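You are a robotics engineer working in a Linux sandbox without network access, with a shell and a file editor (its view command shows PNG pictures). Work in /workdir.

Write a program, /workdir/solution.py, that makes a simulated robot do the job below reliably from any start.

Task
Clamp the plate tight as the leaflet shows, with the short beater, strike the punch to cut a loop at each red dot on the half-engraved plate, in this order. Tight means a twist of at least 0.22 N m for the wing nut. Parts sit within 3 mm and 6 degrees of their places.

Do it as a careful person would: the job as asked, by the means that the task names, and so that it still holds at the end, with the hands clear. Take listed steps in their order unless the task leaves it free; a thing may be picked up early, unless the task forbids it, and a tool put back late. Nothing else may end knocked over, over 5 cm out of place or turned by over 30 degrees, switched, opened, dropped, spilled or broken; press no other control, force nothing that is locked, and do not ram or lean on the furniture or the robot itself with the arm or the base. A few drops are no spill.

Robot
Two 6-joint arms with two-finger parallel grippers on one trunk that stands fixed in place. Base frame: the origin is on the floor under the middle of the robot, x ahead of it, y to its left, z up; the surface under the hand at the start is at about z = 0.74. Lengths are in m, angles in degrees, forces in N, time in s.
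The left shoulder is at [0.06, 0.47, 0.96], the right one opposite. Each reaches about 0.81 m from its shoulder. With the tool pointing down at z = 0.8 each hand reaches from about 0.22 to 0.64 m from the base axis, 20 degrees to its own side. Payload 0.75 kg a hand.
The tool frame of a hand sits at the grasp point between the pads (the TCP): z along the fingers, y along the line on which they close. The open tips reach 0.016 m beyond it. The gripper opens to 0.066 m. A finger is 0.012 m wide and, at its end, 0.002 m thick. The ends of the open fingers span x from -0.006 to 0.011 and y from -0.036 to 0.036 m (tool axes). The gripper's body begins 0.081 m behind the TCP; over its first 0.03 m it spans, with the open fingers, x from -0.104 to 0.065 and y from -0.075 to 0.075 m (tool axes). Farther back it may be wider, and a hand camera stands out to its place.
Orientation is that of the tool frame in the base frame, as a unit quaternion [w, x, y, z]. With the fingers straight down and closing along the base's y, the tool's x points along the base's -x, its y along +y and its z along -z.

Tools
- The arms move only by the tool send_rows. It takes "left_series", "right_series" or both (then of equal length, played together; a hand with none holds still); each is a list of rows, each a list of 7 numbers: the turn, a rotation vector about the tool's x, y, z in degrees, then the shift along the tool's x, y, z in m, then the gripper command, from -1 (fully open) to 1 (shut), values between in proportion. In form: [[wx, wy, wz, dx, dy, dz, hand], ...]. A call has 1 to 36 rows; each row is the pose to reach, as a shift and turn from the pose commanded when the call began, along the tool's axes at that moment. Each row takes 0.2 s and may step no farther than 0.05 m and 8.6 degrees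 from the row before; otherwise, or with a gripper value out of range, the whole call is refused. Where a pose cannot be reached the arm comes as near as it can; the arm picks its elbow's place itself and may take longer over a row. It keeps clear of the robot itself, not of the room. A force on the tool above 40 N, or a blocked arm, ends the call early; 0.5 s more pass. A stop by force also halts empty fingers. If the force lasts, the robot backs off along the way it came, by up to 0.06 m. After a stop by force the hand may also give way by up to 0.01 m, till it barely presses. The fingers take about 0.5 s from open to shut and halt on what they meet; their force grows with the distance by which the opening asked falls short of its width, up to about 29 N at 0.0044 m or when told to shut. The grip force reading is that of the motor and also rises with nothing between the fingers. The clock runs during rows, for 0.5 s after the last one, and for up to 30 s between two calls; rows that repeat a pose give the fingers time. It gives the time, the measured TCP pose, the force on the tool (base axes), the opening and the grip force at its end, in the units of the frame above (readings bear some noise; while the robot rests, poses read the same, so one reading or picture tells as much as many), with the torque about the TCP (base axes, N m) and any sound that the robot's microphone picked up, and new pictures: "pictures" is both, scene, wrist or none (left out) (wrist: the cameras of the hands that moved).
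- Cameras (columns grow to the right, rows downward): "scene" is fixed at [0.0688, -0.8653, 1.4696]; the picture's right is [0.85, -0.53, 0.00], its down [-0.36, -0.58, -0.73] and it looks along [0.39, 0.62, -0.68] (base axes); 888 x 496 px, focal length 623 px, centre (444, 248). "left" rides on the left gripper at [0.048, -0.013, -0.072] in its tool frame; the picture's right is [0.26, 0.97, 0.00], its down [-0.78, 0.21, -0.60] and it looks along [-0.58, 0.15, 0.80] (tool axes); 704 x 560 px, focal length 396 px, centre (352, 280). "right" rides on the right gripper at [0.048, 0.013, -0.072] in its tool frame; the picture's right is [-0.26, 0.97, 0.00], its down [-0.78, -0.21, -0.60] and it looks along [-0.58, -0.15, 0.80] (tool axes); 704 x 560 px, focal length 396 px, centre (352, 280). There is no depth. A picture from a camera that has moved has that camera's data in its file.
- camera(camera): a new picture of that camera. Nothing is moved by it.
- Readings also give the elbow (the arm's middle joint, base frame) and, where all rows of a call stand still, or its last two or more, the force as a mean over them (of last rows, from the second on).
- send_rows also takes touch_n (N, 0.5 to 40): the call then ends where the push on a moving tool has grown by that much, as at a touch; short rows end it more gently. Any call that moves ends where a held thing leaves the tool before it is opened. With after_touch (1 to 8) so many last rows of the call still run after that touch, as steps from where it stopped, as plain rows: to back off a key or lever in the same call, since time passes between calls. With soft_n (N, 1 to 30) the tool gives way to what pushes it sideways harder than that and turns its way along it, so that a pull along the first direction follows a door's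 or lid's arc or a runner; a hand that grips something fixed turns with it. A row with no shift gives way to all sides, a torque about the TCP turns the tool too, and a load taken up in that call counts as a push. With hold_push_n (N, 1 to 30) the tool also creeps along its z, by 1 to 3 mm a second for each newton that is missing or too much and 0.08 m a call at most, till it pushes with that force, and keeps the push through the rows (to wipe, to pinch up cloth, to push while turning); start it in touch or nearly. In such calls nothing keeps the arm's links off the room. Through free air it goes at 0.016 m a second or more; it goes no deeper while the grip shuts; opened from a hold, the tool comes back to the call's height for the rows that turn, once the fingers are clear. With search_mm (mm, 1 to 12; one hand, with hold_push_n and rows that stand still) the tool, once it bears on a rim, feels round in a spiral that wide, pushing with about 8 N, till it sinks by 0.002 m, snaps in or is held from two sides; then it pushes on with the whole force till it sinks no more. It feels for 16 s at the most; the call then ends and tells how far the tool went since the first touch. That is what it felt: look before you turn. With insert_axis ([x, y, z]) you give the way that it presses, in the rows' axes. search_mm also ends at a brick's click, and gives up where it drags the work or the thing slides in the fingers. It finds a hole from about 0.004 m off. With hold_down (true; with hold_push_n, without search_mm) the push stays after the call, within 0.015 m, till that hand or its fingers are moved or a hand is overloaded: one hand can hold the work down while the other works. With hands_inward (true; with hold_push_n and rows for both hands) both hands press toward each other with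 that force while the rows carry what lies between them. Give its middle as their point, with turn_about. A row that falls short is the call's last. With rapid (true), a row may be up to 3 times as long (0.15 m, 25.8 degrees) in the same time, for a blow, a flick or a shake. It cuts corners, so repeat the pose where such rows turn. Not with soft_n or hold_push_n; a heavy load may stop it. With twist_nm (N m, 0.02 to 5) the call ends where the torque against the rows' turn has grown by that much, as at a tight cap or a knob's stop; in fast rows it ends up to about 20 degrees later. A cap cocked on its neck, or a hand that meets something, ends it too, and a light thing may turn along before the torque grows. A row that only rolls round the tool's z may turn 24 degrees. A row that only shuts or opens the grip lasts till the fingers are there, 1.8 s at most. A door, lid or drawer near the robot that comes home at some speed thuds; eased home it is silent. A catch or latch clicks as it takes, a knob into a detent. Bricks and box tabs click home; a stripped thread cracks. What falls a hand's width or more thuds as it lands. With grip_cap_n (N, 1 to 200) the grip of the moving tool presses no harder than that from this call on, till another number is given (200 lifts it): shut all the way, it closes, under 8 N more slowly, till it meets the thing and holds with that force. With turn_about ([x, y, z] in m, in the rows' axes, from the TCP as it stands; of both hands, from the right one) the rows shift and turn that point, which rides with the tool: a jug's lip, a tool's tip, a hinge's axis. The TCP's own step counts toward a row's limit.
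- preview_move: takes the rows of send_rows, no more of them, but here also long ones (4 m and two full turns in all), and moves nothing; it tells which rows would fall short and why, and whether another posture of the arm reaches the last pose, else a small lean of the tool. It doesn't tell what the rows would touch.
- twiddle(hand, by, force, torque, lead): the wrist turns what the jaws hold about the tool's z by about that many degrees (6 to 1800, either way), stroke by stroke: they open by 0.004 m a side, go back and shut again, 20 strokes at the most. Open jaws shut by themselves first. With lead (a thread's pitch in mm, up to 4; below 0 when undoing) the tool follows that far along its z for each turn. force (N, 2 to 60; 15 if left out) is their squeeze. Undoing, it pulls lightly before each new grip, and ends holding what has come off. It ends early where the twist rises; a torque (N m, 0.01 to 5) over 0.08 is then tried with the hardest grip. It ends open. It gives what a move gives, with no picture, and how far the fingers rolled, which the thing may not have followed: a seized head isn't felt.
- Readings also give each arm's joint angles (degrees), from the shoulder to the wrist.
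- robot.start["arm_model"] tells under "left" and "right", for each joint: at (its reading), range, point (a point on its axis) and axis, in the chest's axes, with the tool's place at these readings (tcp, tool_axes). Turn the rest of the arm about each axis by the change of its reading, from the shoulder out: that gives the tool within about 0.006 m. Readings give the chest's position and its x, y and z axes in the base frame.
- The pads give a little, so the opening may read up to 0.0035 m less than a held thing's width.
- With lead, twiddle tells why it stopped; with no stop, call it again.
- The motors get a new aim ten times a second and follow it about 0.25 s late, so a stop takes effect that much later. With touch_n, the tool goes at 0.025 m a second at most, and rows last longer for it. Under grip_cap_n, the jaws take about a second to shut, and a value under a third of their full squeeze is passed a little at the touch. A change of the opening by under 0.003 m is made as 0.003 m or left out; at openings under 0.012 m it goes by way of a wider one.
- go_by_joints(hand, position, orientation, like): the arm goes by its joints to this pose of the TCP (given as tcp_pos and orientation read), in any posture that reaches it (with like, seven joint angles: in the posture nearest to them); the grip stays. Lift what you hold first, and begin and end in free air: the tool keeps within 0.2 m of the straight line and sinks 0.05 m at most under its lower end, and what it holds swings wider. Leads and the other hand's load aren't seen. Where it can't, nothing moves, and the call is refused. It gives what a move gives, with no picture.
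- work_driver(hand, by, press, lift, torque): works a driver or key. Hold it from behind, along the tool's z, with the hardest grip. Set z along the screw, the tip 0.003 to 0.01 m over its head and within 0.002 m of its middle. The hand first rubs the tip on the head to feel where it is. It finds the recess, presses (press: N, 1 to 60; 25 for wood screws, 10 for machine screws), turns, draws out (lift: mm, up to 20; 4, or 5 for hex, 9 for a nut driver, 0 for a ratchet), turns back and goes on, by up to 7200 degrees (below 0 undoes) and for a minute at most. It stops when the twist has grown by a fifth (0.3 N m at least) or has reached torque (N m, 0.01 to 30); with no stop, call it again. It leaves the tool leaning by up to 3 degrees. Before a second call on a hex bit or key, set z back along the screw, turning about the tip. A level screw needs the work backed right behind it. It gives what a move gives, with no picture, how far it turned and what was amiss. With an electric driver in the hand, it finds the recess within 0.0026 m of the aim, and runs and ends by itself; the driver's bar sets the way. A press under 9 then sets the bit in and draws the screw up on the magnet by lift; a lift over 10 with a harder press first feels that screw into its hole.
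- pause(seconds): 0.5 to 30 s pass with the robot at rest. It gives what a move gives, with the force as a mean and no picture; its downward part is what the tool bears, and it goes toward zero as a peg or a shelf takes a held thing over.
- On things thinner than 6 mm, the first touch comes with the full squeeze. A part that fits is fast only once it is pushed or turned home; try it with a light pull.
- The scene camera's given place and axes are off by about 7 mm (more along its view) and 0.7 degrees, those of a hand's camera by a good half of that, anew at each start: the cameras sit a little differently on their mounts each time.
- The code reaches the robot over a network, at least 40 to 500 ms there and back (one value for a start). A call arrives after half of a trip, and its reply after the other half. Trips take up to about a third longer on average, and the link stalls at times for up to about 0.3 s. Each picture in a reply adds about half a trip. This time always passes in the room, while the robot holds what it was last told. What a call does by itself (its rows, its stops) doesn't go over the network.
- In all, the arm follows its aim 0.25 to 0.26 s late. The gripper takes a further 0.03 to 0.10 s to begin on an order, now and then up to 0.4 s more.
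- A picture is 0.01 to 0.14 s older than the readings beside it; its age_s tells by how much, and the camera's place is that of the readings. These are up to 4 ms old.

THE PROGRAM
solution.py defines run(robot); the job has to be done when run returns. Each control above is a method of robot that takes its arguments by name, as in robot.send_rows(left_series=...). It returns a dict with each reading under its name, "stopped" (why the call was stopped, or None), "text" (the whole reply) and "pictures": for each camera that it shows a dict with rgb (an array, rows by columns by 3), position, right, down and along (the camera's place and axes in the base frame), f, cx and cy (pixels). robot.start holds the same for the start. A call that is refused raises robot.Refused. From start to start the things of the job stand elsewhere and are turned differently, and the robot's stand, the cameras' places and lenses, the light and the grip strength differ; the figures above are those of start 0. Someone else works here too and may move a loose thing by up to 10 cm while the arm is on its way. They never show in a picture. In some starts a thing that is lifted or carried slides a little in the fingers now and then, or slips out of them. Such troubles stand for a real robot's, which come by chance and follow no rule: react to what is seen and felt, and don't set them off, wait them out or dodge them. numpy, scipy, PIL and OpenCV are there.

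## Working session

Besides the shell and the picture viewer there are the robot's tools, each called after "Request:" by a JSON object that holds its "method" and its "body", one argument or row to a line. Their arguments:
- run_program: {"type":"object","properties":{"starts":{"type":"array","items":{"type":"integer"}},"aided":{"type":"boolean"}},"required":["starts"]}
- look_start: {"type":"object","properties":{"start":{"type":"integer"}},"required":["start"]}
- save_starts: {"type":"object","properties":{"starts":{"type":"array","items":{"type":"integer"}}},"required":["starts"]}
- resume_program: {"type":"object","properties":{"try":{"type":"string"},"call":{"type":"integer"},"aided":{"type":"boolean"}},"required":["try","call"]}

Start 0 reads:
time_s: 0.0
left_tcp_pos: [0.354, -0.0027, 0.9908]
left_orientation: [-0.004, 0.001, 1.0, 0.008]
left_ft_force: [-0.7, 0.8, -0.6]
left_ft_torque: [-0.06, -0.06, 0.04]
left_gripper_width: 0.066
left_grasp_force: 0.1
left_joint angles: [58.1, 55.3, 0.0, 13.5, 0.0, 112.2, 58.0]
left_elbow: [0.2081, 0.232, 1.0821]
right_tcp_pos: [0.3896, -0.3667, 1.1204]
right_orientation: [-0.004, -0.001, 1.0, -0.002]
right_ft_force: [0.6, 0.1, 0.4]
right_ft_torque: [-0.01, 0.07, -0.01]
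right_gripper_width: 0.066
right_grasp_force: 0.0
right_joint angles: [17.4, -1.2, 0.0, 79.9, -0.1, 101.9, 17.3]
right_elbow: [0.1111, -0.454, 1.2609]
chest position: [0.0002, -0.0, 0.9598]
chest axes: [[1.0, 0.0, 0.0], [0.0, 1.0, 0.0], [0.0, 0.0, 1.0]]
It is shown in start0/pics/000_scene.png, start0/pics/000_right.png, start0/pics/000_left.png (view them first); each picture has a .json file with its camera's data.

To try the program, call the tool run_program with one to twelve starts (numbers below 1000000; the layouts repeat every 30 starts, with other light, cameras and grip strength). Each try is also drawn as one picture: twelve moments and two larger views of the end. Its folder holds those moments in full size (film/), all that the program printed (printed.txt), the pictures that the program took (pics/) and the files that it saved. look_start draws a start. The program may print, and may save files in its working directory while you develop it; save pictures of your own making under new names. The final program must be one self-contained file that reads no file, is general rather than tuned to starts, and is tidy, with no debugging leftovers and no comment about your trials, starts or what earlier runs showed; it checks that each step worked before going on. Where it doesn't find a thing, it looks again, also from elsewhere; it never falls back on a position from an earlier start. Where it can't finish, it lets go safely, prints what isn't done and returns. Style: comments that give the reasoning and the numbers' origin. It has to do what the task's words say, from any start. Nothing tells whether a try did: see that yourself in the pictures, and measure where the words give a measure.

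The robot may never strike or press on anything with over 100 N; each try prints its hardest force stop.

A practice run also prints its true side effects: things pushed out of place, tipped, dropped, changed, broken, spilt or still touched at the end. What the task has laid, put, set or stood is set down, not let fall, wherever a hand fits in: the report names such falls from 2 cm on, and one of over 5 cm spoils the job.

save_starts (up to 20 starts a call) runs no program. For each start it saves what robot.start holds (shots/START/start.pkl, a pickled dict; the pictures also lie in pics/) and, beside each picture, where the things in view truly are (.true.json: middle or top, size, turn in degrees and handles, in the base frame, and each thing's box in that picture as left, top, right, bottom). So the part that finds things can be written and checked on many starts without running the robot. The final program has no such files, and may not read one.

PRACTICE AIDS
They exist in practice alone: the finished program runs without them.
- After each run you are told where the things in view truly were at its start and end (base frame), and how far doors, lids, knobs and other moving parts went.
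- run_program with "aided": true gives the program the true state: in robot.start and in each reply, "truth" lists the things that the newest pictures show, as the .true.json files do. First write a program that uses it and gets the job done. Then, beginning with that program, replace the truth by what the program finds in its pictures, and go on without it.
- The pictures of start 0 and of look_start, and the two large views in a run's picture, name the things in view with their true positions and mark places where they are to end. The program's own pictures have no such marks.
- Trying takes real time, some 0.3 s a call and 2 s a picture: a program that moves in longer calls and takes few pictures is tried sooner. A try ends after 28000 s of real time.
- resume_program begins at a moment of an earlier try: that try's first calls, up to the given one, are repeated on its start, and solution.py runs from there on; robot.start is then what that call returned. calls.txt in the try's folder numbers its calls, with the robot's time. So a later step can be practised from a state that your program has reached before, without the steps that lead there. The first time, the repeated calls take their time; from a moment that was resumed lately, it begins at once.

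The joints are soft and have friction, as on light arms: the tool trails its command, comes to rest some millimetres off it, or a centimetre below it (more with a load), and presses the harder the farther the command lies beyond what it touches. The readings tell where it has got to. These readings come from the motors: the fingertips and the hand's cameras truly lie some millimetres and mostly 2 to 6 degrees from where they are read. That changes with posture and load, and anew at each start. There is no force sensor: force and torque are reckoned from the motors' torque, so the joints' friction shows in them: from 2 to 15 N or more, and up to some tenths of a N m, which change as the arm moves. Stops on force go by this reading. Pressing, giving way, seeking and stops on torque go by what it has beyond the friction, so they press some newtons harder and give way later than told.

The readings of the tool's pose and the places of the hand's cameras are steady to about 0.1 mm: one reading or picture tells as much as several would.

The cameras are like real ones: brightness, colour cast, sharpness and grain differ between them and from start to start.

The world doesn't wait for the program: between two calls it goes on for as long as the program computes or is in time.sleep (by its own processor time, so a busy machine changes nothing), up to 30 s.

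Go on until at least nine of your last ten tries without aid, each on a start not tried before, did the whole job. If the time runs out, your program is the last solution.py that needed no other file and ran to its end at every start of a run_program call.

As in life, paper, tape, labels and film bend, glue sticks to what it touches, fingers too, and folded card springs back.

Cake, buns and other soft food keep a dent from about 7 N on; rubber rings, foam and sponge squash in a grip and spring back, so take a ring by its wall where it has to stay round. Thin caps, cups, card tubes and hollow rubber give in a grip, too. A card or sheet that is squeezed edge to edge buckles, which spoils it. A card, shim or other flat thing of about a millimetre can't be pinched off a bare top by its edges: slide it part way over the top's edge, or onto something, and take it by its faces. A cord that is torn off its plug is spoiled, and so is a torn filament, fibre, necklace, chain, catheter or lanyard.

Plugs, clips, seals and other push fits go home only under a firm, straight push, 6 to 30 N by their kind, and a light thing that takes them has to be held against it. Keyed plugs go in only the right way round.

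```bash
cd /workdir; ls -laR . | head -50; cat start0/pics/*.json; nproc; free -g; python3 -V
```

```text
.:
total 16
drwxr-xr-x  4 agent agent 4096 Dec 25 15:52 .
drwxr-xr-x 22 root  root  4096 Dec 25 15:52 ..
drwxr-xr-x  2 agent agent 4096 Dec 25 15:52 pics
drwxr-xr-x  3 agent agent 4096 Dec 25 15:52 start0

./pics:
total 8
drwxr-xr-x 2 agent agent 4096 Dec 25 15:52 .
drwxr-xr-x 4 agent agent 4096 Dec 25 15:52 ..

./start0:
total 12
drwxr-xr-x 3 agent agent 4096 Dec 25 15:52 .
drwxr-xr-x 4 agent agent 4096 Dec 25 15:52 ..
drwxr-xr-x 2 agent agent 4096 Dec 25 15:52 pics

./start0/pics:
total 1692
drwxr-xr-x 2 agent agent   4096 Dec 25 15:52 .
drwxr-xr-x 3 agent agent   4096 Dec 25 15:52 ..
-rw-r--r-- 1 agent agent    199 Jan  1  1970 000_left.json
-rw-r--r-- 1 agent agent 495768 Jan  1  1970 000_left.png
-rw-r--r-- 1 agent agent    199 Jan  1  1970 000_right.json
-rw-r--r-- 1 agent agent 583761 Jan  1  1970 000_right.png
-rw-r--r-- 1 agent agent    199 Jan  1  1970 000_scene.json
-rw-r--r-- 1 agent agent 624364 Jan  1  1970 000_scene.png
{"position": [0.3054, -0.0172, 1.0638], "right": [-0.2548, 0.9668, 0.0159], "down": [0.7816, 0.1962, 0.5921], "along": [0.5694, 0.1632, -0.8057], "f": 395.8, "cx": 352.0, "cy": 280.0, "age_s": 0.025}{"position": [0.3416, -0.3538, 1.1926], "right": [0.2549, 0.9669, -0.0074], "down": [0.7819, -0.2015, 0.59], "along": [0.5691, -0.1562, -0.8074], "f": 395.8, "cx": 352.0, "cy": 280.0, "age_s": 0.044}{"position": [0.0688, -0.8653, 1.4696], "right": [0.8495, -0.5276, 0.0], "down": [-0.3594, -0.5787, -0.7321], "along": [0.3862, 0.6219, -0.6812], "f": 623.0, "cx": 444.0, "cy": 248.0, "age_s": 0.046}2
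               total        used        free      shared  buff/cache   available
Mem:               3           0           3           0           0           3
Swap:              0           0           0
Python 3.13.15
```

View /workdir/start0/pics/000_scene.png

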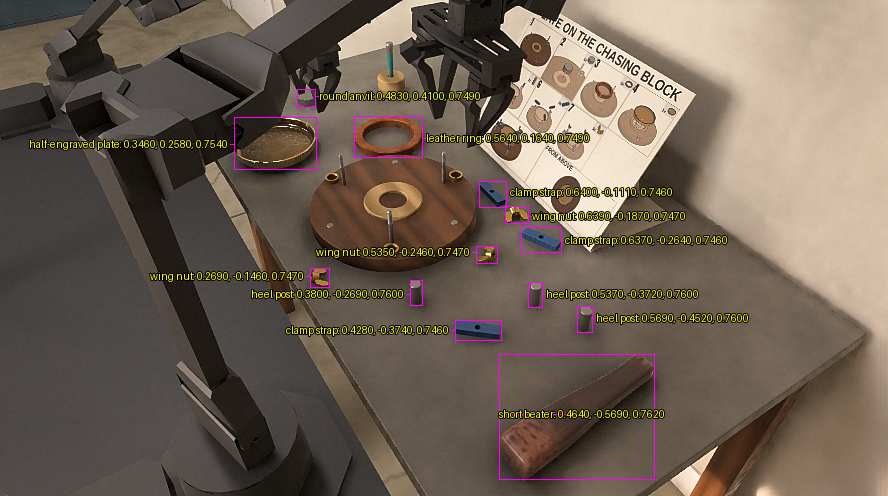

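View /workdir/start0/pics/000_right.png

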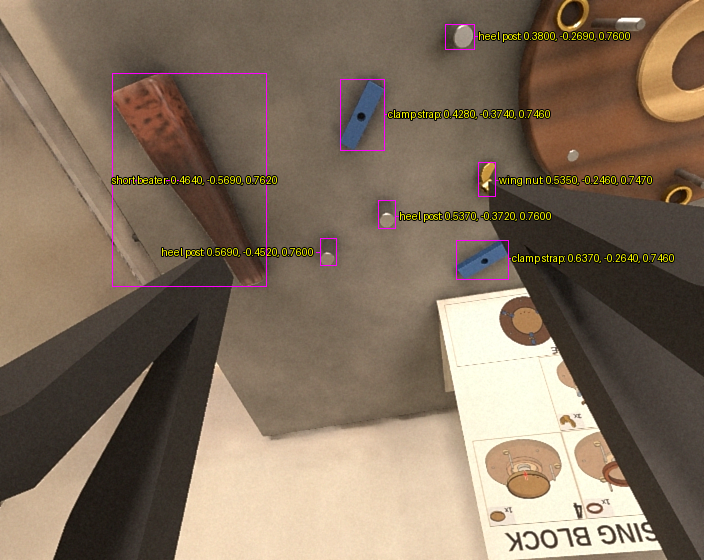

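View /workdir/start0/pics/000_left.png

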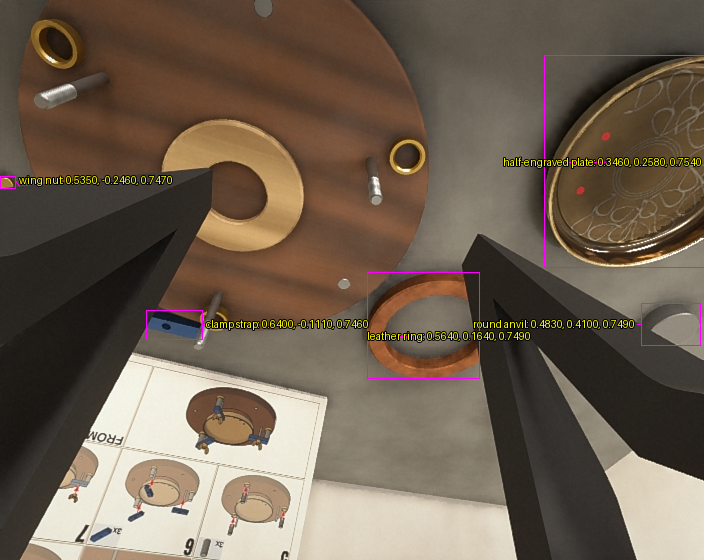

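Request:
{"method": "save_starts", "body": {
  "starts": [0,1,2,3,4,5,6,7,8,9,10,11,12,13,14,15,16,17,18,19]
}}

```text
shots/0: start.pkl, pics/000_scene.true.json, pics/000_right.true.json, pics/000_left.true.json
shots/1: start.pkl, pics/000_scene.true.json, pics/000_right.true.json, pics/000_left.true.json
shots/2: start.pkl, pics/000_scene.true.json, pics/000_right.true.json, pics/000_left.true.json
shots/3: start.pkl, pics/000_scene.true.json, pics/000_right.true.json, pics/000_left.true.json
shots/4: start.pkl, pics/000_scene.true.json, pics/000_right.true.json, pics/000_left.true.json
shots/5: start.pkl, pics/000_scene.true.json, pics/000_right.true.json, pics/000_left.true.json
shots/6: start.pkl, pics/000_scene.true.json, pics/000_right.true.json, pics/000_left.true.json
shots/7: start.pkl, pics/000_scene.true.json, pics/000_right.true.json, pics/000_left.true.json
shots/8: start.pkl, pics/000_scene.true.json, pics/000_right.true.json, pics/000_left.true.json
shots/9: start.pkl, pics/000_scene.true.json, pics/000_right.true.json, pics/000_left.true.json
shots/10: start.pkl, pics/000_scene.true.json, pics/000_right.true.json, pics/000_left.true.json
shots/11: start.pkl, pics/000_scene.true.json, pics/000_right.true.json, pics/000_left.true.json
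shots/12: start.pkl, pics/000_scene.true.json, pics/000_right.true.json, pics/000_left.true.json
shots/13: start.pkl, pics/000_scene.true.json, pics/000_right.true.json, pics/000_left.true.json
shots/14: start.pkl, pics/000_scene.true.json, pics/000_right.true.json, pics/000_left.true.json
shots/15: start.pkl, pics/000_scene.true.json, pics/000_right.true.json, pics/000_left.true.json
shots/16: start.pkl, pics/000_scene.true.json, pics/000_right.true.json, pics/000_left.true.json
shots/17: start.pkl, pics/000_scene.true.json, pics/000_right.true.json, pics/000_left.true.json
shots/18: start.pkl, pics/000_scene.true.json, pics/000_right.true.json, pics/000_left.true.json
shots/19: start.pkl, pics/000_scene.true.json, pics/000_right.true.json, pics/000_left.true.json
```

Request:
{"method": "look_start", "body": {
  "start": 1
}}

```text
time_s: 0.0
left_tcp_pos: [0.3527, 0.0285, 0.9923]
left_orientation: [-0.004, 0.001, 1.0, 0.007]
left_ft_force: [-0.5, -0.2, -0.1]
left_ft_torque: [0.02, 0.0, -0.03]
left_gripper_width: 0.0661
left_grasp_force: 0.0
left_joint angles: [56.4, 39.0, 0.0, 44.0, 0.1, 97.9, 56.3]
left_elbow: [0.19, 0.274, 1.156]
right_tcp_pos: [0.395, -0.3692, 1.0307]
right_orientation: [-0.004, -0.001, 1.0, -0.002]
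right_ft_force: [0.7, 0.2, 0.3]
right_ft_torque: [0.01, 0.0, 0.01]
right_gripper_width: 0.0661
right_grasp_force: 0.1
right_joint angles: [16.8, -1.2, 0.0, 97.1, 0.0, 84.6, 16.7]
right_elbow: [0.111, -0.4552, 1.261]
chest position: [0.0001, -0.0001, 0.9602]
chest axes: [[1.0, 0.0, 0.0], [0.0, 1.0, 0.0], [0.0, 0.0, 1.0]]
pictures: runs/002_start1/pics/000_scene.png, runs/002_start1/pics/000_right.png, runs/002_start1/pics/000_left.png
```

Request:
{"method": "save_starts", "body": {
  "starts": [20,21,22,23,24,25,26,27,28,29,30,31,32,33,34,35,36,37,38,39]
}}

```text
shots/20: start.pkl, pics/000_scene.true.json, pics/000_right.true.json, pics/000_left.true.json
shots/21: start.pkl, pics/000_scene.true.json, pics/000_right.true.json, pics/000_left.true.json
shots/22: start.pkl, pics/000_scene.true.json, pics/000_right.true.json, pics/000_left.true.json
shots/23: start.pkl, pics/000_scene.true.json, pics/000_right.true.json, pics/000_left.true.json
shots/24: start.pkl, pics/000_scene.true.json, pics/000_right.true.json, pics/000_left.true.json
shots/25: start.pkl, pics/000_scene.true.json, pics/000_right.true.json, pics/000_left.true.json
shots/26: start.pkl, pics/000_scene.true.json, pics/000_right.true.json, pics/000_left.true.json
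shots/27: start.pkl, pics/000_scene.true.json, pics/000_right.true.json, pics/000_left.true.json
shots/28: start.pkl, pics/000_scene.true.json, pics/000_right.true.json, pics/000_left.true.json
shots/29: start.pkl, pics/000_scene.true.json, pics/000_right.true.json, pics/000_left.true.json
shots/30: start.pkl, pics/000_scene.true.json, pics/000_right.true.json, pics/000_left.true.json
shots/31: start.pkl, pics/000_scene.true.json, pics/000_right.true.json, pics/000_left.true.json
shots/32: start.pkl, pics/000_scene.true.json, pics/000_right.true.json, pics/000_left.true.json
shots/33: start.pkl, pics/000_scene.true.json, pics/000_right.true.json, pics/000_left.true.json
shots/34: start.pkl, pics/000_scene.true.json, pics/000_right.true.json, pics/000_left.true.json
shots/35: start.pkl, pics/000_scene.true.json, pics/000_right.true.json, pics/000_left.true.json
shots/36: start.pkl, pics/000_scene.true.json, pics/000_right.true.json, pics/000_left.true.json
shots/37: start.pkl, pics/000_scene.true.json, pics/000_right.true.json, pics/000_left.true.json
shots/38: start.pkl, pics/000_scene.true.json, pics/000_right.true.json, pics/000_left.true.json
shots/39: start.pkl, pics/000_scene.true.json, pics/000_right.true.json, pics/000_left.true.json
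```

```bash
cd /workdir; ls shots/0 shots/0/pics; cat shots/0/pics/000_scene.true.json; echo; cat shots/0/pics/000_left.true.json; python3 -c "
import pickle
d=pickle.load(open('shots/0/start.pkl','rb'))
for k,v in d.items():
    if k=='pictures':
        for c,p in v.items(): print(c,{a:(b if a!='rgb' else b.shape) for a,b in p.items()})
    else: print(k,repr(v))
"
```

```text
shots/0:
pics
start.pkl

shots/0/pics:
000_left.json
000_left.png
000_left.true.json
000_right.json
000_right.png
000_right.true.json
000_scene.json
000_scene.png
000_scene.true.json
{"time_s": 0.0, "things": [{"name": "round anvil", "centre": [0.483, 0.41, 0.749], "size": [0.05, 0.05, 0.018], "yaw": 123.0, "tilt": 0, "foot_top_z": [0.74, 0.758], "box": [297, 89, 315, 107]}, {"name": "leather ring", "centre": [0.564, 0.164, 0.749], "size": [0.144, 0.144, 0.018], "yaw": -102.0, "tilt": 0, "foot_top_z": [0.74, 0.758], "box": [354, 116, 422, 157]}, {"name": "half-engraved plate", "centre": [0.346, 0.258, 0.754], "size": [0.171, 0.171, 0.028], "yaw": 12.0, "tilt": 0, "foot_top_z": [0.74, 0.768], "box": [234, 117, 316, 169]}, {"name": "heel post", "centre": [0.38, -0.269, 0.76], "size": [0.018, 0.018, 0.04], "yaw": 9.0, "tilt": 0, "foot_top_z": [0.74, 0.78], "box": [410, 280, 422, 305]}, {"name": "clamp strap", "centre": [0.64, -0.111, 0.746], "size": [0.068, 0.018, 0.012], "yaw": -93.0, "tilt": 0, "foot_top_z": [0.74, 0.752], "box": [479, 181, 506, 207]}, {"name": "heel post", "centre": [0.537, -0.372, 0.76], "size": [0.018, 0.018, 0.04], "yaw": -109.0, "tilt": 0, "foot_top_z": [0.74, 0.78], "box": [528, 282, 542, 307]}, {"name": "clamp strap", "centre": [0.428, -0.374, 0.746], "size": [0.068, 0.018, 0.012], "yaw": -41.0, "tilt": 0, "foot_top_z": [0.74, 0.752], "box": [455, 320, 501, 340]}, {"name":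 "heel post", "centre": [0.569, -0.452, 0.76], "size": [0.018, 0.018, 0.04], "yaw": 179.0, "tilt": 0, "foot_top_z": [0.74, 0.78], "box": [577, 306, 592, 332]}, {"name": "clamp strap", "centre": [0.637, -0.264, 0.746], "size": [0.068, 0.018, 0.012], "yaw": 113.0, "tilt": 0, "foot_top_z": [0.74, 0.752], "box": [521, 227, 561, 252]}, {"name": "wing nut", "centre": [0.639, -0.187, 0.747], "size": [0.042, 0.019, 0.026], "yaw": -19.0, "tilt": 110, "foot_top_z": [0.733, 0.76], "box": [505, 206, 528, 223]}, {"name": "wing nut", "centre": [0.269, -0.146, 0.747], "size": [0.042, 0.019, 0.026], "yaw": 73.0, "tilt": 110, "foot_top_z": [0.733, 0.76], "box": [310, 268, 329, 287]}, {"name": "wing nut", "centre": [0.535, -0.246, 0.747], "size": [0.042, 0.019, 0.026], "yaw": -152.0, "tilt": 110, "foot_top_z": [0.733, 0.76], "box": [476, 246, 497, 263]}, {"name": "short beater", "centre": [0.464, -0.569, 0.762], "size": [0.25, 0.056, 0.044], "yaw": -176.0, "tilt": 0, "foot_top_z": [0.74, 0.784], "box": [499, 354, 654, 479]}]}
{"time_s": 0.0, "things": [{"name": "round anvil", "centre": [0.483, 0.41, 0.749], "size": [0.05, 0.05, 0.018], "yaw": 123.0, "tilt": 0, "foot_top_z": [0.74, 0.758], "box": [641, 303, 700, 345]}, {"name": "leather ring", "centre": [0.564, 0.164, 0.749], "size": [0.144, 0.144, 0.018], "yaw": -102.0, "tilt": 0, "foot_top_z": [0.74, 0.758], "box": [367, 272, 479, 378]}, {"name": "half-engraved plate", "centre": [0.346, 0.258, 0.754], "size": [0.171, 0.171, 0.028], "yaw": 12.0, "tilt": 0, "foot_top_z": [0.74, 0.768], "box": [544, 55, 704, 267]}, {"name": "heel post", "centre": [0.38, -0.269, 0.76], "size": [0.018, 0.018, 0.04], "yaw": 9.0, "tilt": 0, "foot_top_z": [0.74, 0.78]}, {"name": "clamp strap", "centre": [0.64, -0.111, 0.746], "size": [0.068, 0.018, 0.012], "yaw":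 -93.0, "tilt": 0, "foot_top_z": [0.74, 0.752], "box": [146, 310, 202, 339]}, {"name": "heel post", "centre": [0.537, -0.372, 0.76], "size": [0.018, 0.018, 0.04], "yaw": -109.0, "tilt": 0, "foot_top_z": [0.74, 0.78]}, {"name": "clamp strap", "centre": [0.428, -0.374, 0.746], "size": [0.068, 0.018, 0.012], "yaw": -41.0, "tilt": 0, "foot_top_z": [0.74, 0.752]}, {"name": "heel post", "centre": [0.569, -0.452, 0.76], "size": [0.018, 0.018, 0.04], "yaw": 179.0, "tilt": 0, "foot_top_z": [0.74, 0.78]}, {"name": "clamp strap", "centre": [0.637, -0.264, 0.746], "size": [0.068, 0.018, 0.012], "yaw": 113.0, "tilt": 0, "foot_top_z": [0.74, 0.752]}, {"name": "wing nut", "centre": [0.639, -0.187, 0.747], "size": [0.042, 0.019, 0.026], "yaw": -19.0, "tilt": 110, "foot_top_z": [0.733, 0.76]}, {"name": "wing nut", "centre": [0.269, -0.146, 0.747], "size": [0.042, 0.019, 0.026], "yaw": 73.0, "tilt": 110, "foot_top_z": [0.733, 0.76]}, {"name": "wing nut", "centre": [0.535, -0.246, 0.747], "size": [0.042, 0.019, 0.026], "yaw": -152.0, "tilt": 110, "foot_top_z": [0.733, 0.76], "box": [0, 176, 15, 188]}, {"name": "short beater", "centre": [0.464, -0.569, 0.762], "size": [0.25, 0.056, 0.044], "yaw": -176.0, "tilt": 0, "foot_top_z": [0.74, 0.784]}]}stopped None
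text 'time_s: 0.0\nleft_tcp_pos: [0.354, -0.0027, 0.9908]\nleft_orientation: [-0.004, 0.001, 1.0, 0.008]\nleft_ft_force: [-0.7, 0.8, -0.6]\nleft_ft_torque: [-0.06, -0.06, 0.04]\nleft_gripper_width: 0.066\nleft_grasp_force: 0.1\nleft_joint angles: [58.1, 55.3, 0.0, 13.5, 0.0, 112.2, 58.0]\nleft_elbow: [0.2081, 0.232, 1.0821]\nright_tcp_pos: [0.3896, -0.3667, 1.1204]\nright_orientation: [-0.004, -0.001, 1.0, -0.002]\nright_ft_force: [0.6, 0.1, 0.4]\nright_ft_torque: [-0.01, 0.07, -0.01]\nright_gripper_width: 0.066\nright_grasp_force: 0.0\nright_joint angles: [17.4, -1.2, 0.0, 79.9, -0.1, 101.9, 17.3]\nright_elbow: [0.1111, -0.454, 1.2609]\nchest position: [0.0002, -0.0, 0.9598]\nchest axes: [[1.0, 0.0, 0.0], [0.0, 1.0, 0.0], [0.0, 0.0, 1.0]]'
time_s 0.0
left_tcp_pos [0.354, -0.0027, 0.9908]
left_orientation [-0.004, 0.001, 1.0, 0.008]
left_ft_force [-0.7, 0.8, -0.6]
left_ft_torque [-0.06, -0.06, 0.04]
left_gripper_width 0.066
left_grasp_force 0.1
left_joint angles [58.1, 55.3, 0.0, 13.5, 0.0, 112.2, 58.0]
left_elbow [0.2081, 0.232, 1.0821]
right_tcp_pos [0.3896, -0.3667, 1.1204]
right_orientation [-0.004, -0.001, 1.0, -0.002]
right_ft_force [0.6, 0.1, 0.4]
right_ft_torque [-0.01, 0.07, -0.01]
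right_gripper_width 0.066
right_grasp_force 0.0
right_joint angles [17.4, -1.2, 0.0, 79.9, -0.1, 101.9, 17.3]
right_elbow [0.1111, -0.454, 1.2609]
chest position [0.0002, -0.0, 0.9598]
chest axes [[1.0, 0.0, 0.0], [0.0, 1.0, 0.0], [0.0, 0.0, 1.0]]
scene {'position': array([ 0.0688, -0.8653,  1.4696]), 'right': array([ 0.8495, -0.5276,  0.    ]), 'down': array([-0.3594, -0.5787, -0.7321]), 'along': array([ 0.3862,  0.6219, -0.6812]), 'f': 623.0, 'cx': 444.0, 'cy': 248.0, 'age_s': 0.046, 'rgb': (496, 888, 3)}
right {'position': array([ 0.3416, -0.3538,  1.1926]), 'right': array([ 0.2549,  0.9669, -0.0074]), 'down': array([ 0.7819, -0.2015,  0.59  ]), 'along': array([ 0.5691, -0.1562, -0.8074]), 'f': 395.8, 'cx': 352.0, 'cy': 280.0, 'age_s': 0.044, 'rgb': (560, 704, 3)}
left {'position': array([ 0.3054, -0.0172,  1.0638]), 'right': array([-0.2548,  0.9668,  0.0159]), 'down': array([0.7816, 0.1962, 0.5921]), 'along': array([ 0.5694,  0.1632, -0.8057]), 'f': 395.8, 'cx': 352.0, 'cy': 280.0, 'age_s': 0.025, 'rgb': (560, 704, 3)}
arm_model {'left': {'at': [58.13, 55.28, 0.0, 13.54, 0.0, 112.19, 58.0], 'range': [[-175.0, 175.0], [-104.0, 70.0], [0.0, 0.0], [2.0, 178.0], [-175.0, 175.0], [-105.0, 126.0], [-175.0, 175.0]], 'point': [[0.06, 0.47, -0.0481], [0.06, 0.47, 0.0], [0.06, 0.47, 0.0], [0.2081, 0.2318, 0.1219], [0.3066, 0.0734, 0.1942], [0.3558, -0.0058, 0.2303], [0.3548, -0.0042, 0.1256]], 'axis': [[0.0, 0.0, -1.0], [0.8493, 0.528, 0.0], [0.0, 0.0, 0.0], [0.8493, 0.528, 0.0], [-0.4923, 0.7919, -0.3613], [0.8493, 0.528, 0.0], [0.0092, -0.015, 0.9998]], 'slides': [False, False, False, False, False, False, False], 'tcp': [0.354, -0.0028, 0.0306], 'tool_axes': [[-1.0, 0.0014, 0.0085], [0.0015, 0.9999, 0.0149], [-0.0084, 0.015, -0.9999]]}, 'right': {'at': [17.45, -1.23, 0.0, 79.94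, -0.06, 101.87, 17.33], 'range': [[-175.0, 175.0], [-104.0, 70.0], [0.0, 0.0], [2.0, 178.0], [-175.0, 175.0], [-105.0, 126.0], [-175.0, 175.0]], 'point': [[0.06, -0.47, -0.048], [0.06, -0.47, 0.0], [0.06, -0.47, 0.0], [0.1107, -0.4541, 0.3012], [0.2978, -0.3953, 0.3404], [0.3913, -0.3659, 0.3599], [0.3903, -0.3663, 0.2552]], 'axis': [[0.0, 0.0, 1.0], [-0.2998, 0.954, 0.0], [0.0, 0.0, 0.0], [-0.2998, 0.954, 0.0], [0.9355, 0.294, 0.1958], [-0.2996, 0.9541, -0.0011], [-0.0094, -0.0041, -0.9999]], 'slides': [False, False, False, False, False, False, False], 'tcp': [0.3895, -0.3667, 0.1602], 'tool_axes': [[-1.0, -0.001, 0.0086], [-0.0011, 1.0, -0.0041], [-0.0086, -0.0041, -1.0]]}}
```

View /workdir/runs/002_start1/pics/000_scene.png

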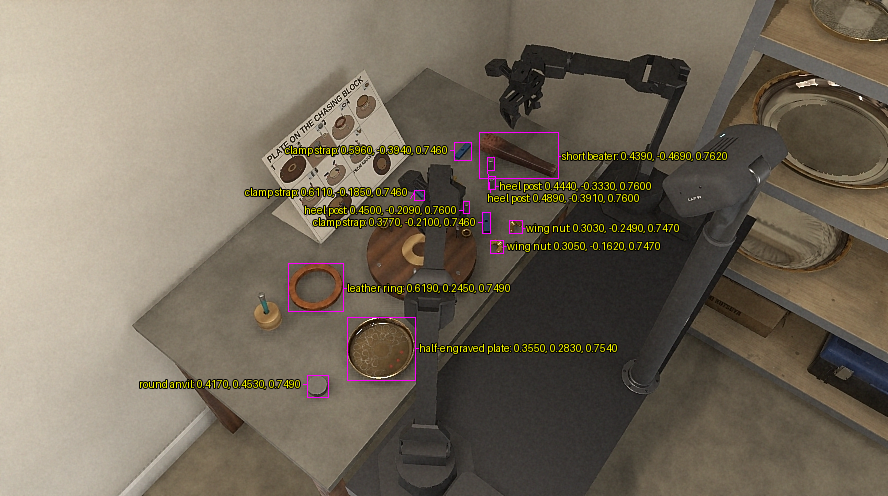

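```bash
cd /workdir; mkdir -p tmp; cat > tools_montage.py <<'E'
import sys, pickle, numpy as np, cv2
def mont(ims, cols, scale=1.0):
    ims=[cv2.resize(i,None,fx=scale,fy=scale,interpolation=cv2.INTER_AREA) for i in ims]
    h=max(i.shape[0] for i in ims); w=max(i.shape[1] for i in ims)
    rows=(len(ims)+cols-1)//cols
    M=np.zeros((rows*h,cols*w,3),np.uint8)
    for k,i in enumerate(ims):
        M[k//cols*h:k//cols*h+i.shape[0],k%cols*w:k%cols*w+i.shape[1]]=i
    return M
E
python3 -c "
from tools_montage import *
for g in range(3):
    ims=[]
    for s in range(g*9,g*9+9):
        im=cv2.imread(f'shots/{s}/pics/000_scene.png'); cv2.putText(im,str(s),(10,40),0,1.3,(0,255,255),3); ims.append(im)
    cv2.imwrite(f'tmp/m{g}.png',mont(ims,3,0.72))
"
python3 -c "
import json,pickle
for s in range(40):
    d=pickle.load(open(f'shots/{s}/start.pkl','rb'))
    p=d['pictures']
    print(s,d['left_tcp_pos'],d['right_tcp_pos'],d['chest position'],p['scene']['position'],p['scene']['f'],p['scene']['rgb'].shape,p['left']['f'],p['left']['rgb'].shape,p['right']['f'], d['arm_model']['left']['point'][1])
"
```

```text
0 [0.354, -0.0027, 0.9908] [0.3896, -0.3667, 1.1204] [0.0002, -0.0, 0.9598] [ 0.0688 -0.8653  1.4696] 623.0 (496, 888, 3) 395.8 (560, 704, 3) 395.8 [0.06, 0.47, 0.0]
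1 [0.3527, 0.0285, 0.9923] [0.395, -0.3692, 1.0307] [0.0001, -0.0001, 0.9602] [-0.2483  0.8009  2.3144] 681.4 (496, 888, 3) 395.8 (560, 704, 3) 395.8 [0.06, 0.47, 0.0]
2 [0.2897, -0.0084, 1.0209] [0.3308, -0.3102, 1.0927] [-0.0001, 0.0001, 0.96] [0.075  0.0252 1.8654] 676.8 (496, 888, 3) 395.8 (560, 704, 3) 395.8 [0.06, 0.47, 0.0]
3 [0.3537, 0.0074, 0.9911] [0.3599, -0.4392, 1.0864] [0.0001, -0.0, 0.9599] [ 0.2736 -0.9668  1.4306] 626.5 (496, 888, 3) 395.8 (560, 704, 3) 395.8 [0.06, 0.47, 0.0]
4 [0.3539, -0.0018, 0.9935] [0.267, -0.3703, 1.0794] [-0.0, 0.0, 0.9599] [-0.3099  0.7928  1.604 ] 681.4 (496, 888, 3) 395.8 (560, 704, 3) 395.8 [0.06, 0.47, 0.0]
5 [0.3956, 0.4698, 1.0371] [0.3551, -0.4575, 1.0325] [-0.0, -0.0001, 0.9599] [0.1738 0.197  1.8663] 455.1 (496, 888, 3) 395.8 (560, 704, 3) 395.8 [0.06, 0.47, 0.0]
6 [0.2896, 0.0179, 1.0551] [0.3521, -0.4321, 1.0163] [-0.0001, -0.0001, 0.9601] [0.2939 0.7347 1.3859] 473.7 (496, 888, 3) 395.8 (560, 704, 3) 395.8 [0.06, 0.47, 0.0]
7 [0.347, 0.0718, 1.0377] [0.3219, -0.2674, 1.1223] [-0.0, 0.0002, 0.96] [ 0.1011 -0.9059  1.447 ] 681.4 (496, 888, 3) 395.8 (560, 704, 3) 395.8 [0.06, 0.47, 0.0]
8 [0.3383, 0.104, 0.9932] [0.2832, -0.213, 1.1252] [-0.0, -0.0002, 0.9599] [ 0.205  -0.9151  1.4516] 595.6 (496, 888, 3) 395.8 (560, 704, 3) 395.8 [0.06, 0.47, 0.0]
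9 [0.3525, 0.0372, 0.9922] [0.343, -0.396, 1.0305] [0.0, -0.0001, 0.9599] [-0.3663  0.7325  2.2593] 681.4 (496, 888, 3) 395.8 (560, 704, 3) 395.8 [0.06, 0.47, 0.0]
10 [0.2826, 0.0662, 1.0635] [0.4355, -0.3437, 1.0441] [0.0, 0.0, 0.96] [ 0.2902 -0.8945  1.4127] 555.6 (496, 888, 3) 395.8 (560, 704, 3) 395.8 [0.06, 0.47, 0.0]
11 [0.3535, 0.0096, 0.991] [0.4046, -0.4333, 1.074] [0.0, -0.0, 0.96] [ 0.0576 -0.9141  1.9589] 644.8 (496, 888, 3) 395.8 (560, 704, 3) 395.8 [0.06, 0.47, 0.0]
12 [0.3541, 0.0007, 0.9917] [0.2957, -0.2959, 1.1246] [0.0001, 0.0, 0.9601] [0.2308 0.6741 1.5009] 445.6 (496, 888, 3) 395.8 (560, 704, 3) 395.8 [0.06, 0.47, 0.0]
13 [0.3518, 0.0369, 0.9923] [0.3501, -0.2299, 1.0361] [0.0001, 0.0001, 0.9599] [ 0.0363 -0.5721  1.7421] 681.4 (496, 888, 3) 395.8 (560, 704, 3) 395.8 [0.06, 0.47, 0.0]
14 [0.3476, 0.0653, 0.9924] [0.2934, -0.1987, 1.1176] [-0.0, 0.0001, 0.9598] [ 0.2299 -0.8002  1.4722] 600.6 (496, 888, 3) 395.8 (560, 704, 3) 395.8 [0.06, 0.47, 0.0]
15 [0.3527, 0.0326, 0.9925] [0.4122, -0.3591, 1.0433] [-0.0001, 0.0001, 0.9599] [ 0.233  -0.8082  1.5593] 477.1 (496, 888, 3) 395.8 (560, 704, 3) 395.8 [0.06, 0.47, 0.0]
16 [0.2901, -0.006, 1.0445] [0.3514, -0.3825, 1.0569] [0.0001, -0.0001, 0.9602] [ 0.1622 -0.9065  1.4403] 632.8 (496, 888, 3) 395.8 (560, 704, 3) 395.8 [0.06, 0.47, 0.0]
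17 [0.2894, 0.021, 1.0636] [0.3245, -0.2644, 1.1046] [-0.0, -0.0001, 0.96] [ 0.24   -0.8413  1.579 ] 454.9 (496, 888, 3) 395.8 (560, 704, 3) 395.8 [0.06, 0.47, 0.0]
18 [0.2835, 0.0624, 1.0734] [0.33, -0.2581, 1.0647] [-0.0001, -0.0001, 0.9601] [ 0.1651 -1.0014  1.8284] 601.7 (496, 888, 3) 395.8 (560, 704, 3) 395.8 [0.06, 0.47, 0.0]
19 [0.2903, 0.015, 1.0659] [0.3176, -0.2724, 1.082] [-0.0, -0.0, 0.96] [-0.0471 -0.7908  2.0016] 602.5 (496, 888, 3) 395.8 (560, 704, 3) 395.8 [0.06, 0.47, 0.0]
20 [0.3524, 0.0357, 1.0205] [0.3618, -0.3655, 1.0975] [0.0001, -0.0001, 0.96] [ 0.0417 -0.9043  1.3924] 586.8 (496, 888, 3) 395.8 (560, 704, 3) 395.8 [0.06, 0.47, 0.0]
21 [0.2895, -0.0111, 0.9912] [0.3921, -0.4211, 1.1034] [-0.0, -0.0, 0.9599] [0.137  0.7055 1.9454] 636.9 (496, 888, 3) 395.8 (560, 704, 3) 395.8 [0.06, 0.47, 0.0]
22 [0.2766, 0.0889, 1.0773] [0.3656, -0.2022, 0.9947] [0.0001, -0.0001, 0.9601] [ 0.1584 -0.7481  1.6296] 520.5 (496, 888, 3) 395.8 (560, 704, 3) 395.8 [0.06, 0.47, 0.0]
23 [0.2827, 0.0661, 1.0459] [0.3684, -0.2691, 1.0471] [-0.0, -0.0001, 0.9599] [0.3652 0.5975 1.7254] 426.0 (496, 888, 3) 395.8 (560, 704, 3) 395.8 [0.06, 0.47, 0.0]
24 [0.3442, 0.0851, 1.039] [0.3876, -0.3206, 1.0893] [0.0001, 0.0001, 0.9601] [0.1124 0.7576 1.5389] 456.7 (496, 888, 3) 395.8 (560, 704, 3) 395.8 [0.06, 0.47, 0.0]
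25 [0.2869, 0.0431, 1.0684] [0.3235, -0.3611, 1.0598] [-0.0, 0.0, 0.96] [ 0.272  -0.6718  1.6358] 424.5 (496, 888, 3) 395.8 (560, 704, 3) 395.8 [0.06, 0.47, 0.0]
26 [0.3461, 0.0761, 0.9925] [0.3058, -0.1794, 1.0991] [0.0001, 0.0, 0.9601] [ 0.3808 -0.862   1.4464] 506.0 (496, 888, 3) 395.8 (560, 704, 3) 395.8 [0.06, 0.47, 0.0]
27 [0.3446, 0.0816, 0.9928] [0.3543, -0.2223, 1.0607] [-0.0, 0.0001, 0.96] [ 0.1372 -0.58    1.6805] 486.5 (496, 888, 3) 395.8 (560, 704, 3) 395.8 [0.06, 0.47, 0.0]
28 [0.3515, 0.0409, 0.9928] [0.3689, -0.3358, 1.0661] [0.0001, 0.0001, 0.9601] [-0.2948  1.0958  2.1112] 681.4 (496, 888, 3) 395.8 (560, 704, 3) 395.8 [0.06, 0.47, 0.0]
29 [0.3532, 0.0227, 1.0139] [0.3667, -0.3126, 1.0217] [-0.0001, -0.0, 0.96] [-0.181  -0.7801  1.9625] 681.4 (496, 888, 3) 395.8 (560, 704, 3) 395.8 [0.06, 0.47, 0.0]
30 [0.3544, 0.002, 0.9906] [0.3292, -0.2589, 1.0888] [0.0002, 0.0001, 0.9599] [ 0.0703 -0.5852  1.7192] 451.0 (496, 888, 3) 395.8 (560, 704, 3) 395.8 [0.06, 0.47, 0.0]
31 [0.3533, 0.0197, 0.9917] [0.3992, -0.3649, 1.0829] [0.0, -0.0001, 0.9601] [-0.1896  0.7377  1.865 ] 676.4 (496, 888, 3) 395.8 (560, 704, 3) 395.8 [0.06, 0.47, 0.0]
32 [0.3542, -0.0009, 0.9917] [0.3718, -0.411, 1.1225] [0.0001, 0.0, 0.96] [-0.1783  0.5249  2.0149] 681.4 (496, 888, 3) 395.8 (560, 704, 3) 395.8 [0.06, 0.47, 0.0]
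33 [0.2885, -0.0239, 0.9915] [0.3524, -0.3511, 1.0432] [-0.0001, 0.0, 0.9599] [-0.0197  0.5174  1.9729] 609.0 (496, 888, 3) 395.8 (560, 704, 3) 395.8 [0.06, 0.47, 0.0]
34 [0.288, -0.0331, 0.9911] [0.3052, -0.3558, 1.1063] [0.0002, -0.0001, 0.9601] [ 0.1483 -1.0049  1.4224] 610.9 (496, 888, 3) 395.8 (560, 704, 3) 395.8 [0.06, 0.47, 0.0]
35 [0.29, -0.0026, 0.9926] [0.2738, -0.3532, 1.1052] [-0.0001, 0.0001, 0.96] [0.1374 0.9888 1.5697] 681.4 (496, 888, 3) 395.8 (560, 704, 3) 395.8 [0.06, 0.47, 0.0]
36 [0.2899, -0.0089, 0.9916] [0.2916, -0.3559, 1.0348] [0.0, -0.0002, 0.96] [ 0.1859 -0.7073  1.6918] 445.4 (496, 888, 3) 395.8 (560, 704, 3) 395.8 [0.06, 0.47, 0.0]
37 [0.3518, 0.0402, 1.0198] [0.309, -0.2826, 1.1087] [-0.0001, -0.0001, 0.96] [-0.002  -0.8475  1.9923] 681.4 (496, 888, 3) 395.8 (560, 704, 3) 395.8 [0.06, 0.47, 0.0]
38 [0.3501, 0.0528, 0.9919] [0.3062, -0.1789, 1.1188] [0.0, 0.0001, 0.9601] [ 0.0614 -0.8179  2.0271] 678.1 (496, 888, 3) 395.8 (560, 704, 3) 395.8 [0.06, 0.47, 0.0]
39 [0.2894, -0.0201, 0.992] [0.3373, -0.4007, 1.0741] [-0.0, 0.0001, 0.9599] [ 0.2624 -0.9127  1.4477] 458.9 (496, 888, 3) 395.8 (560, 704, 3) 395.8 [0.06, 0.47, 0.0]
```

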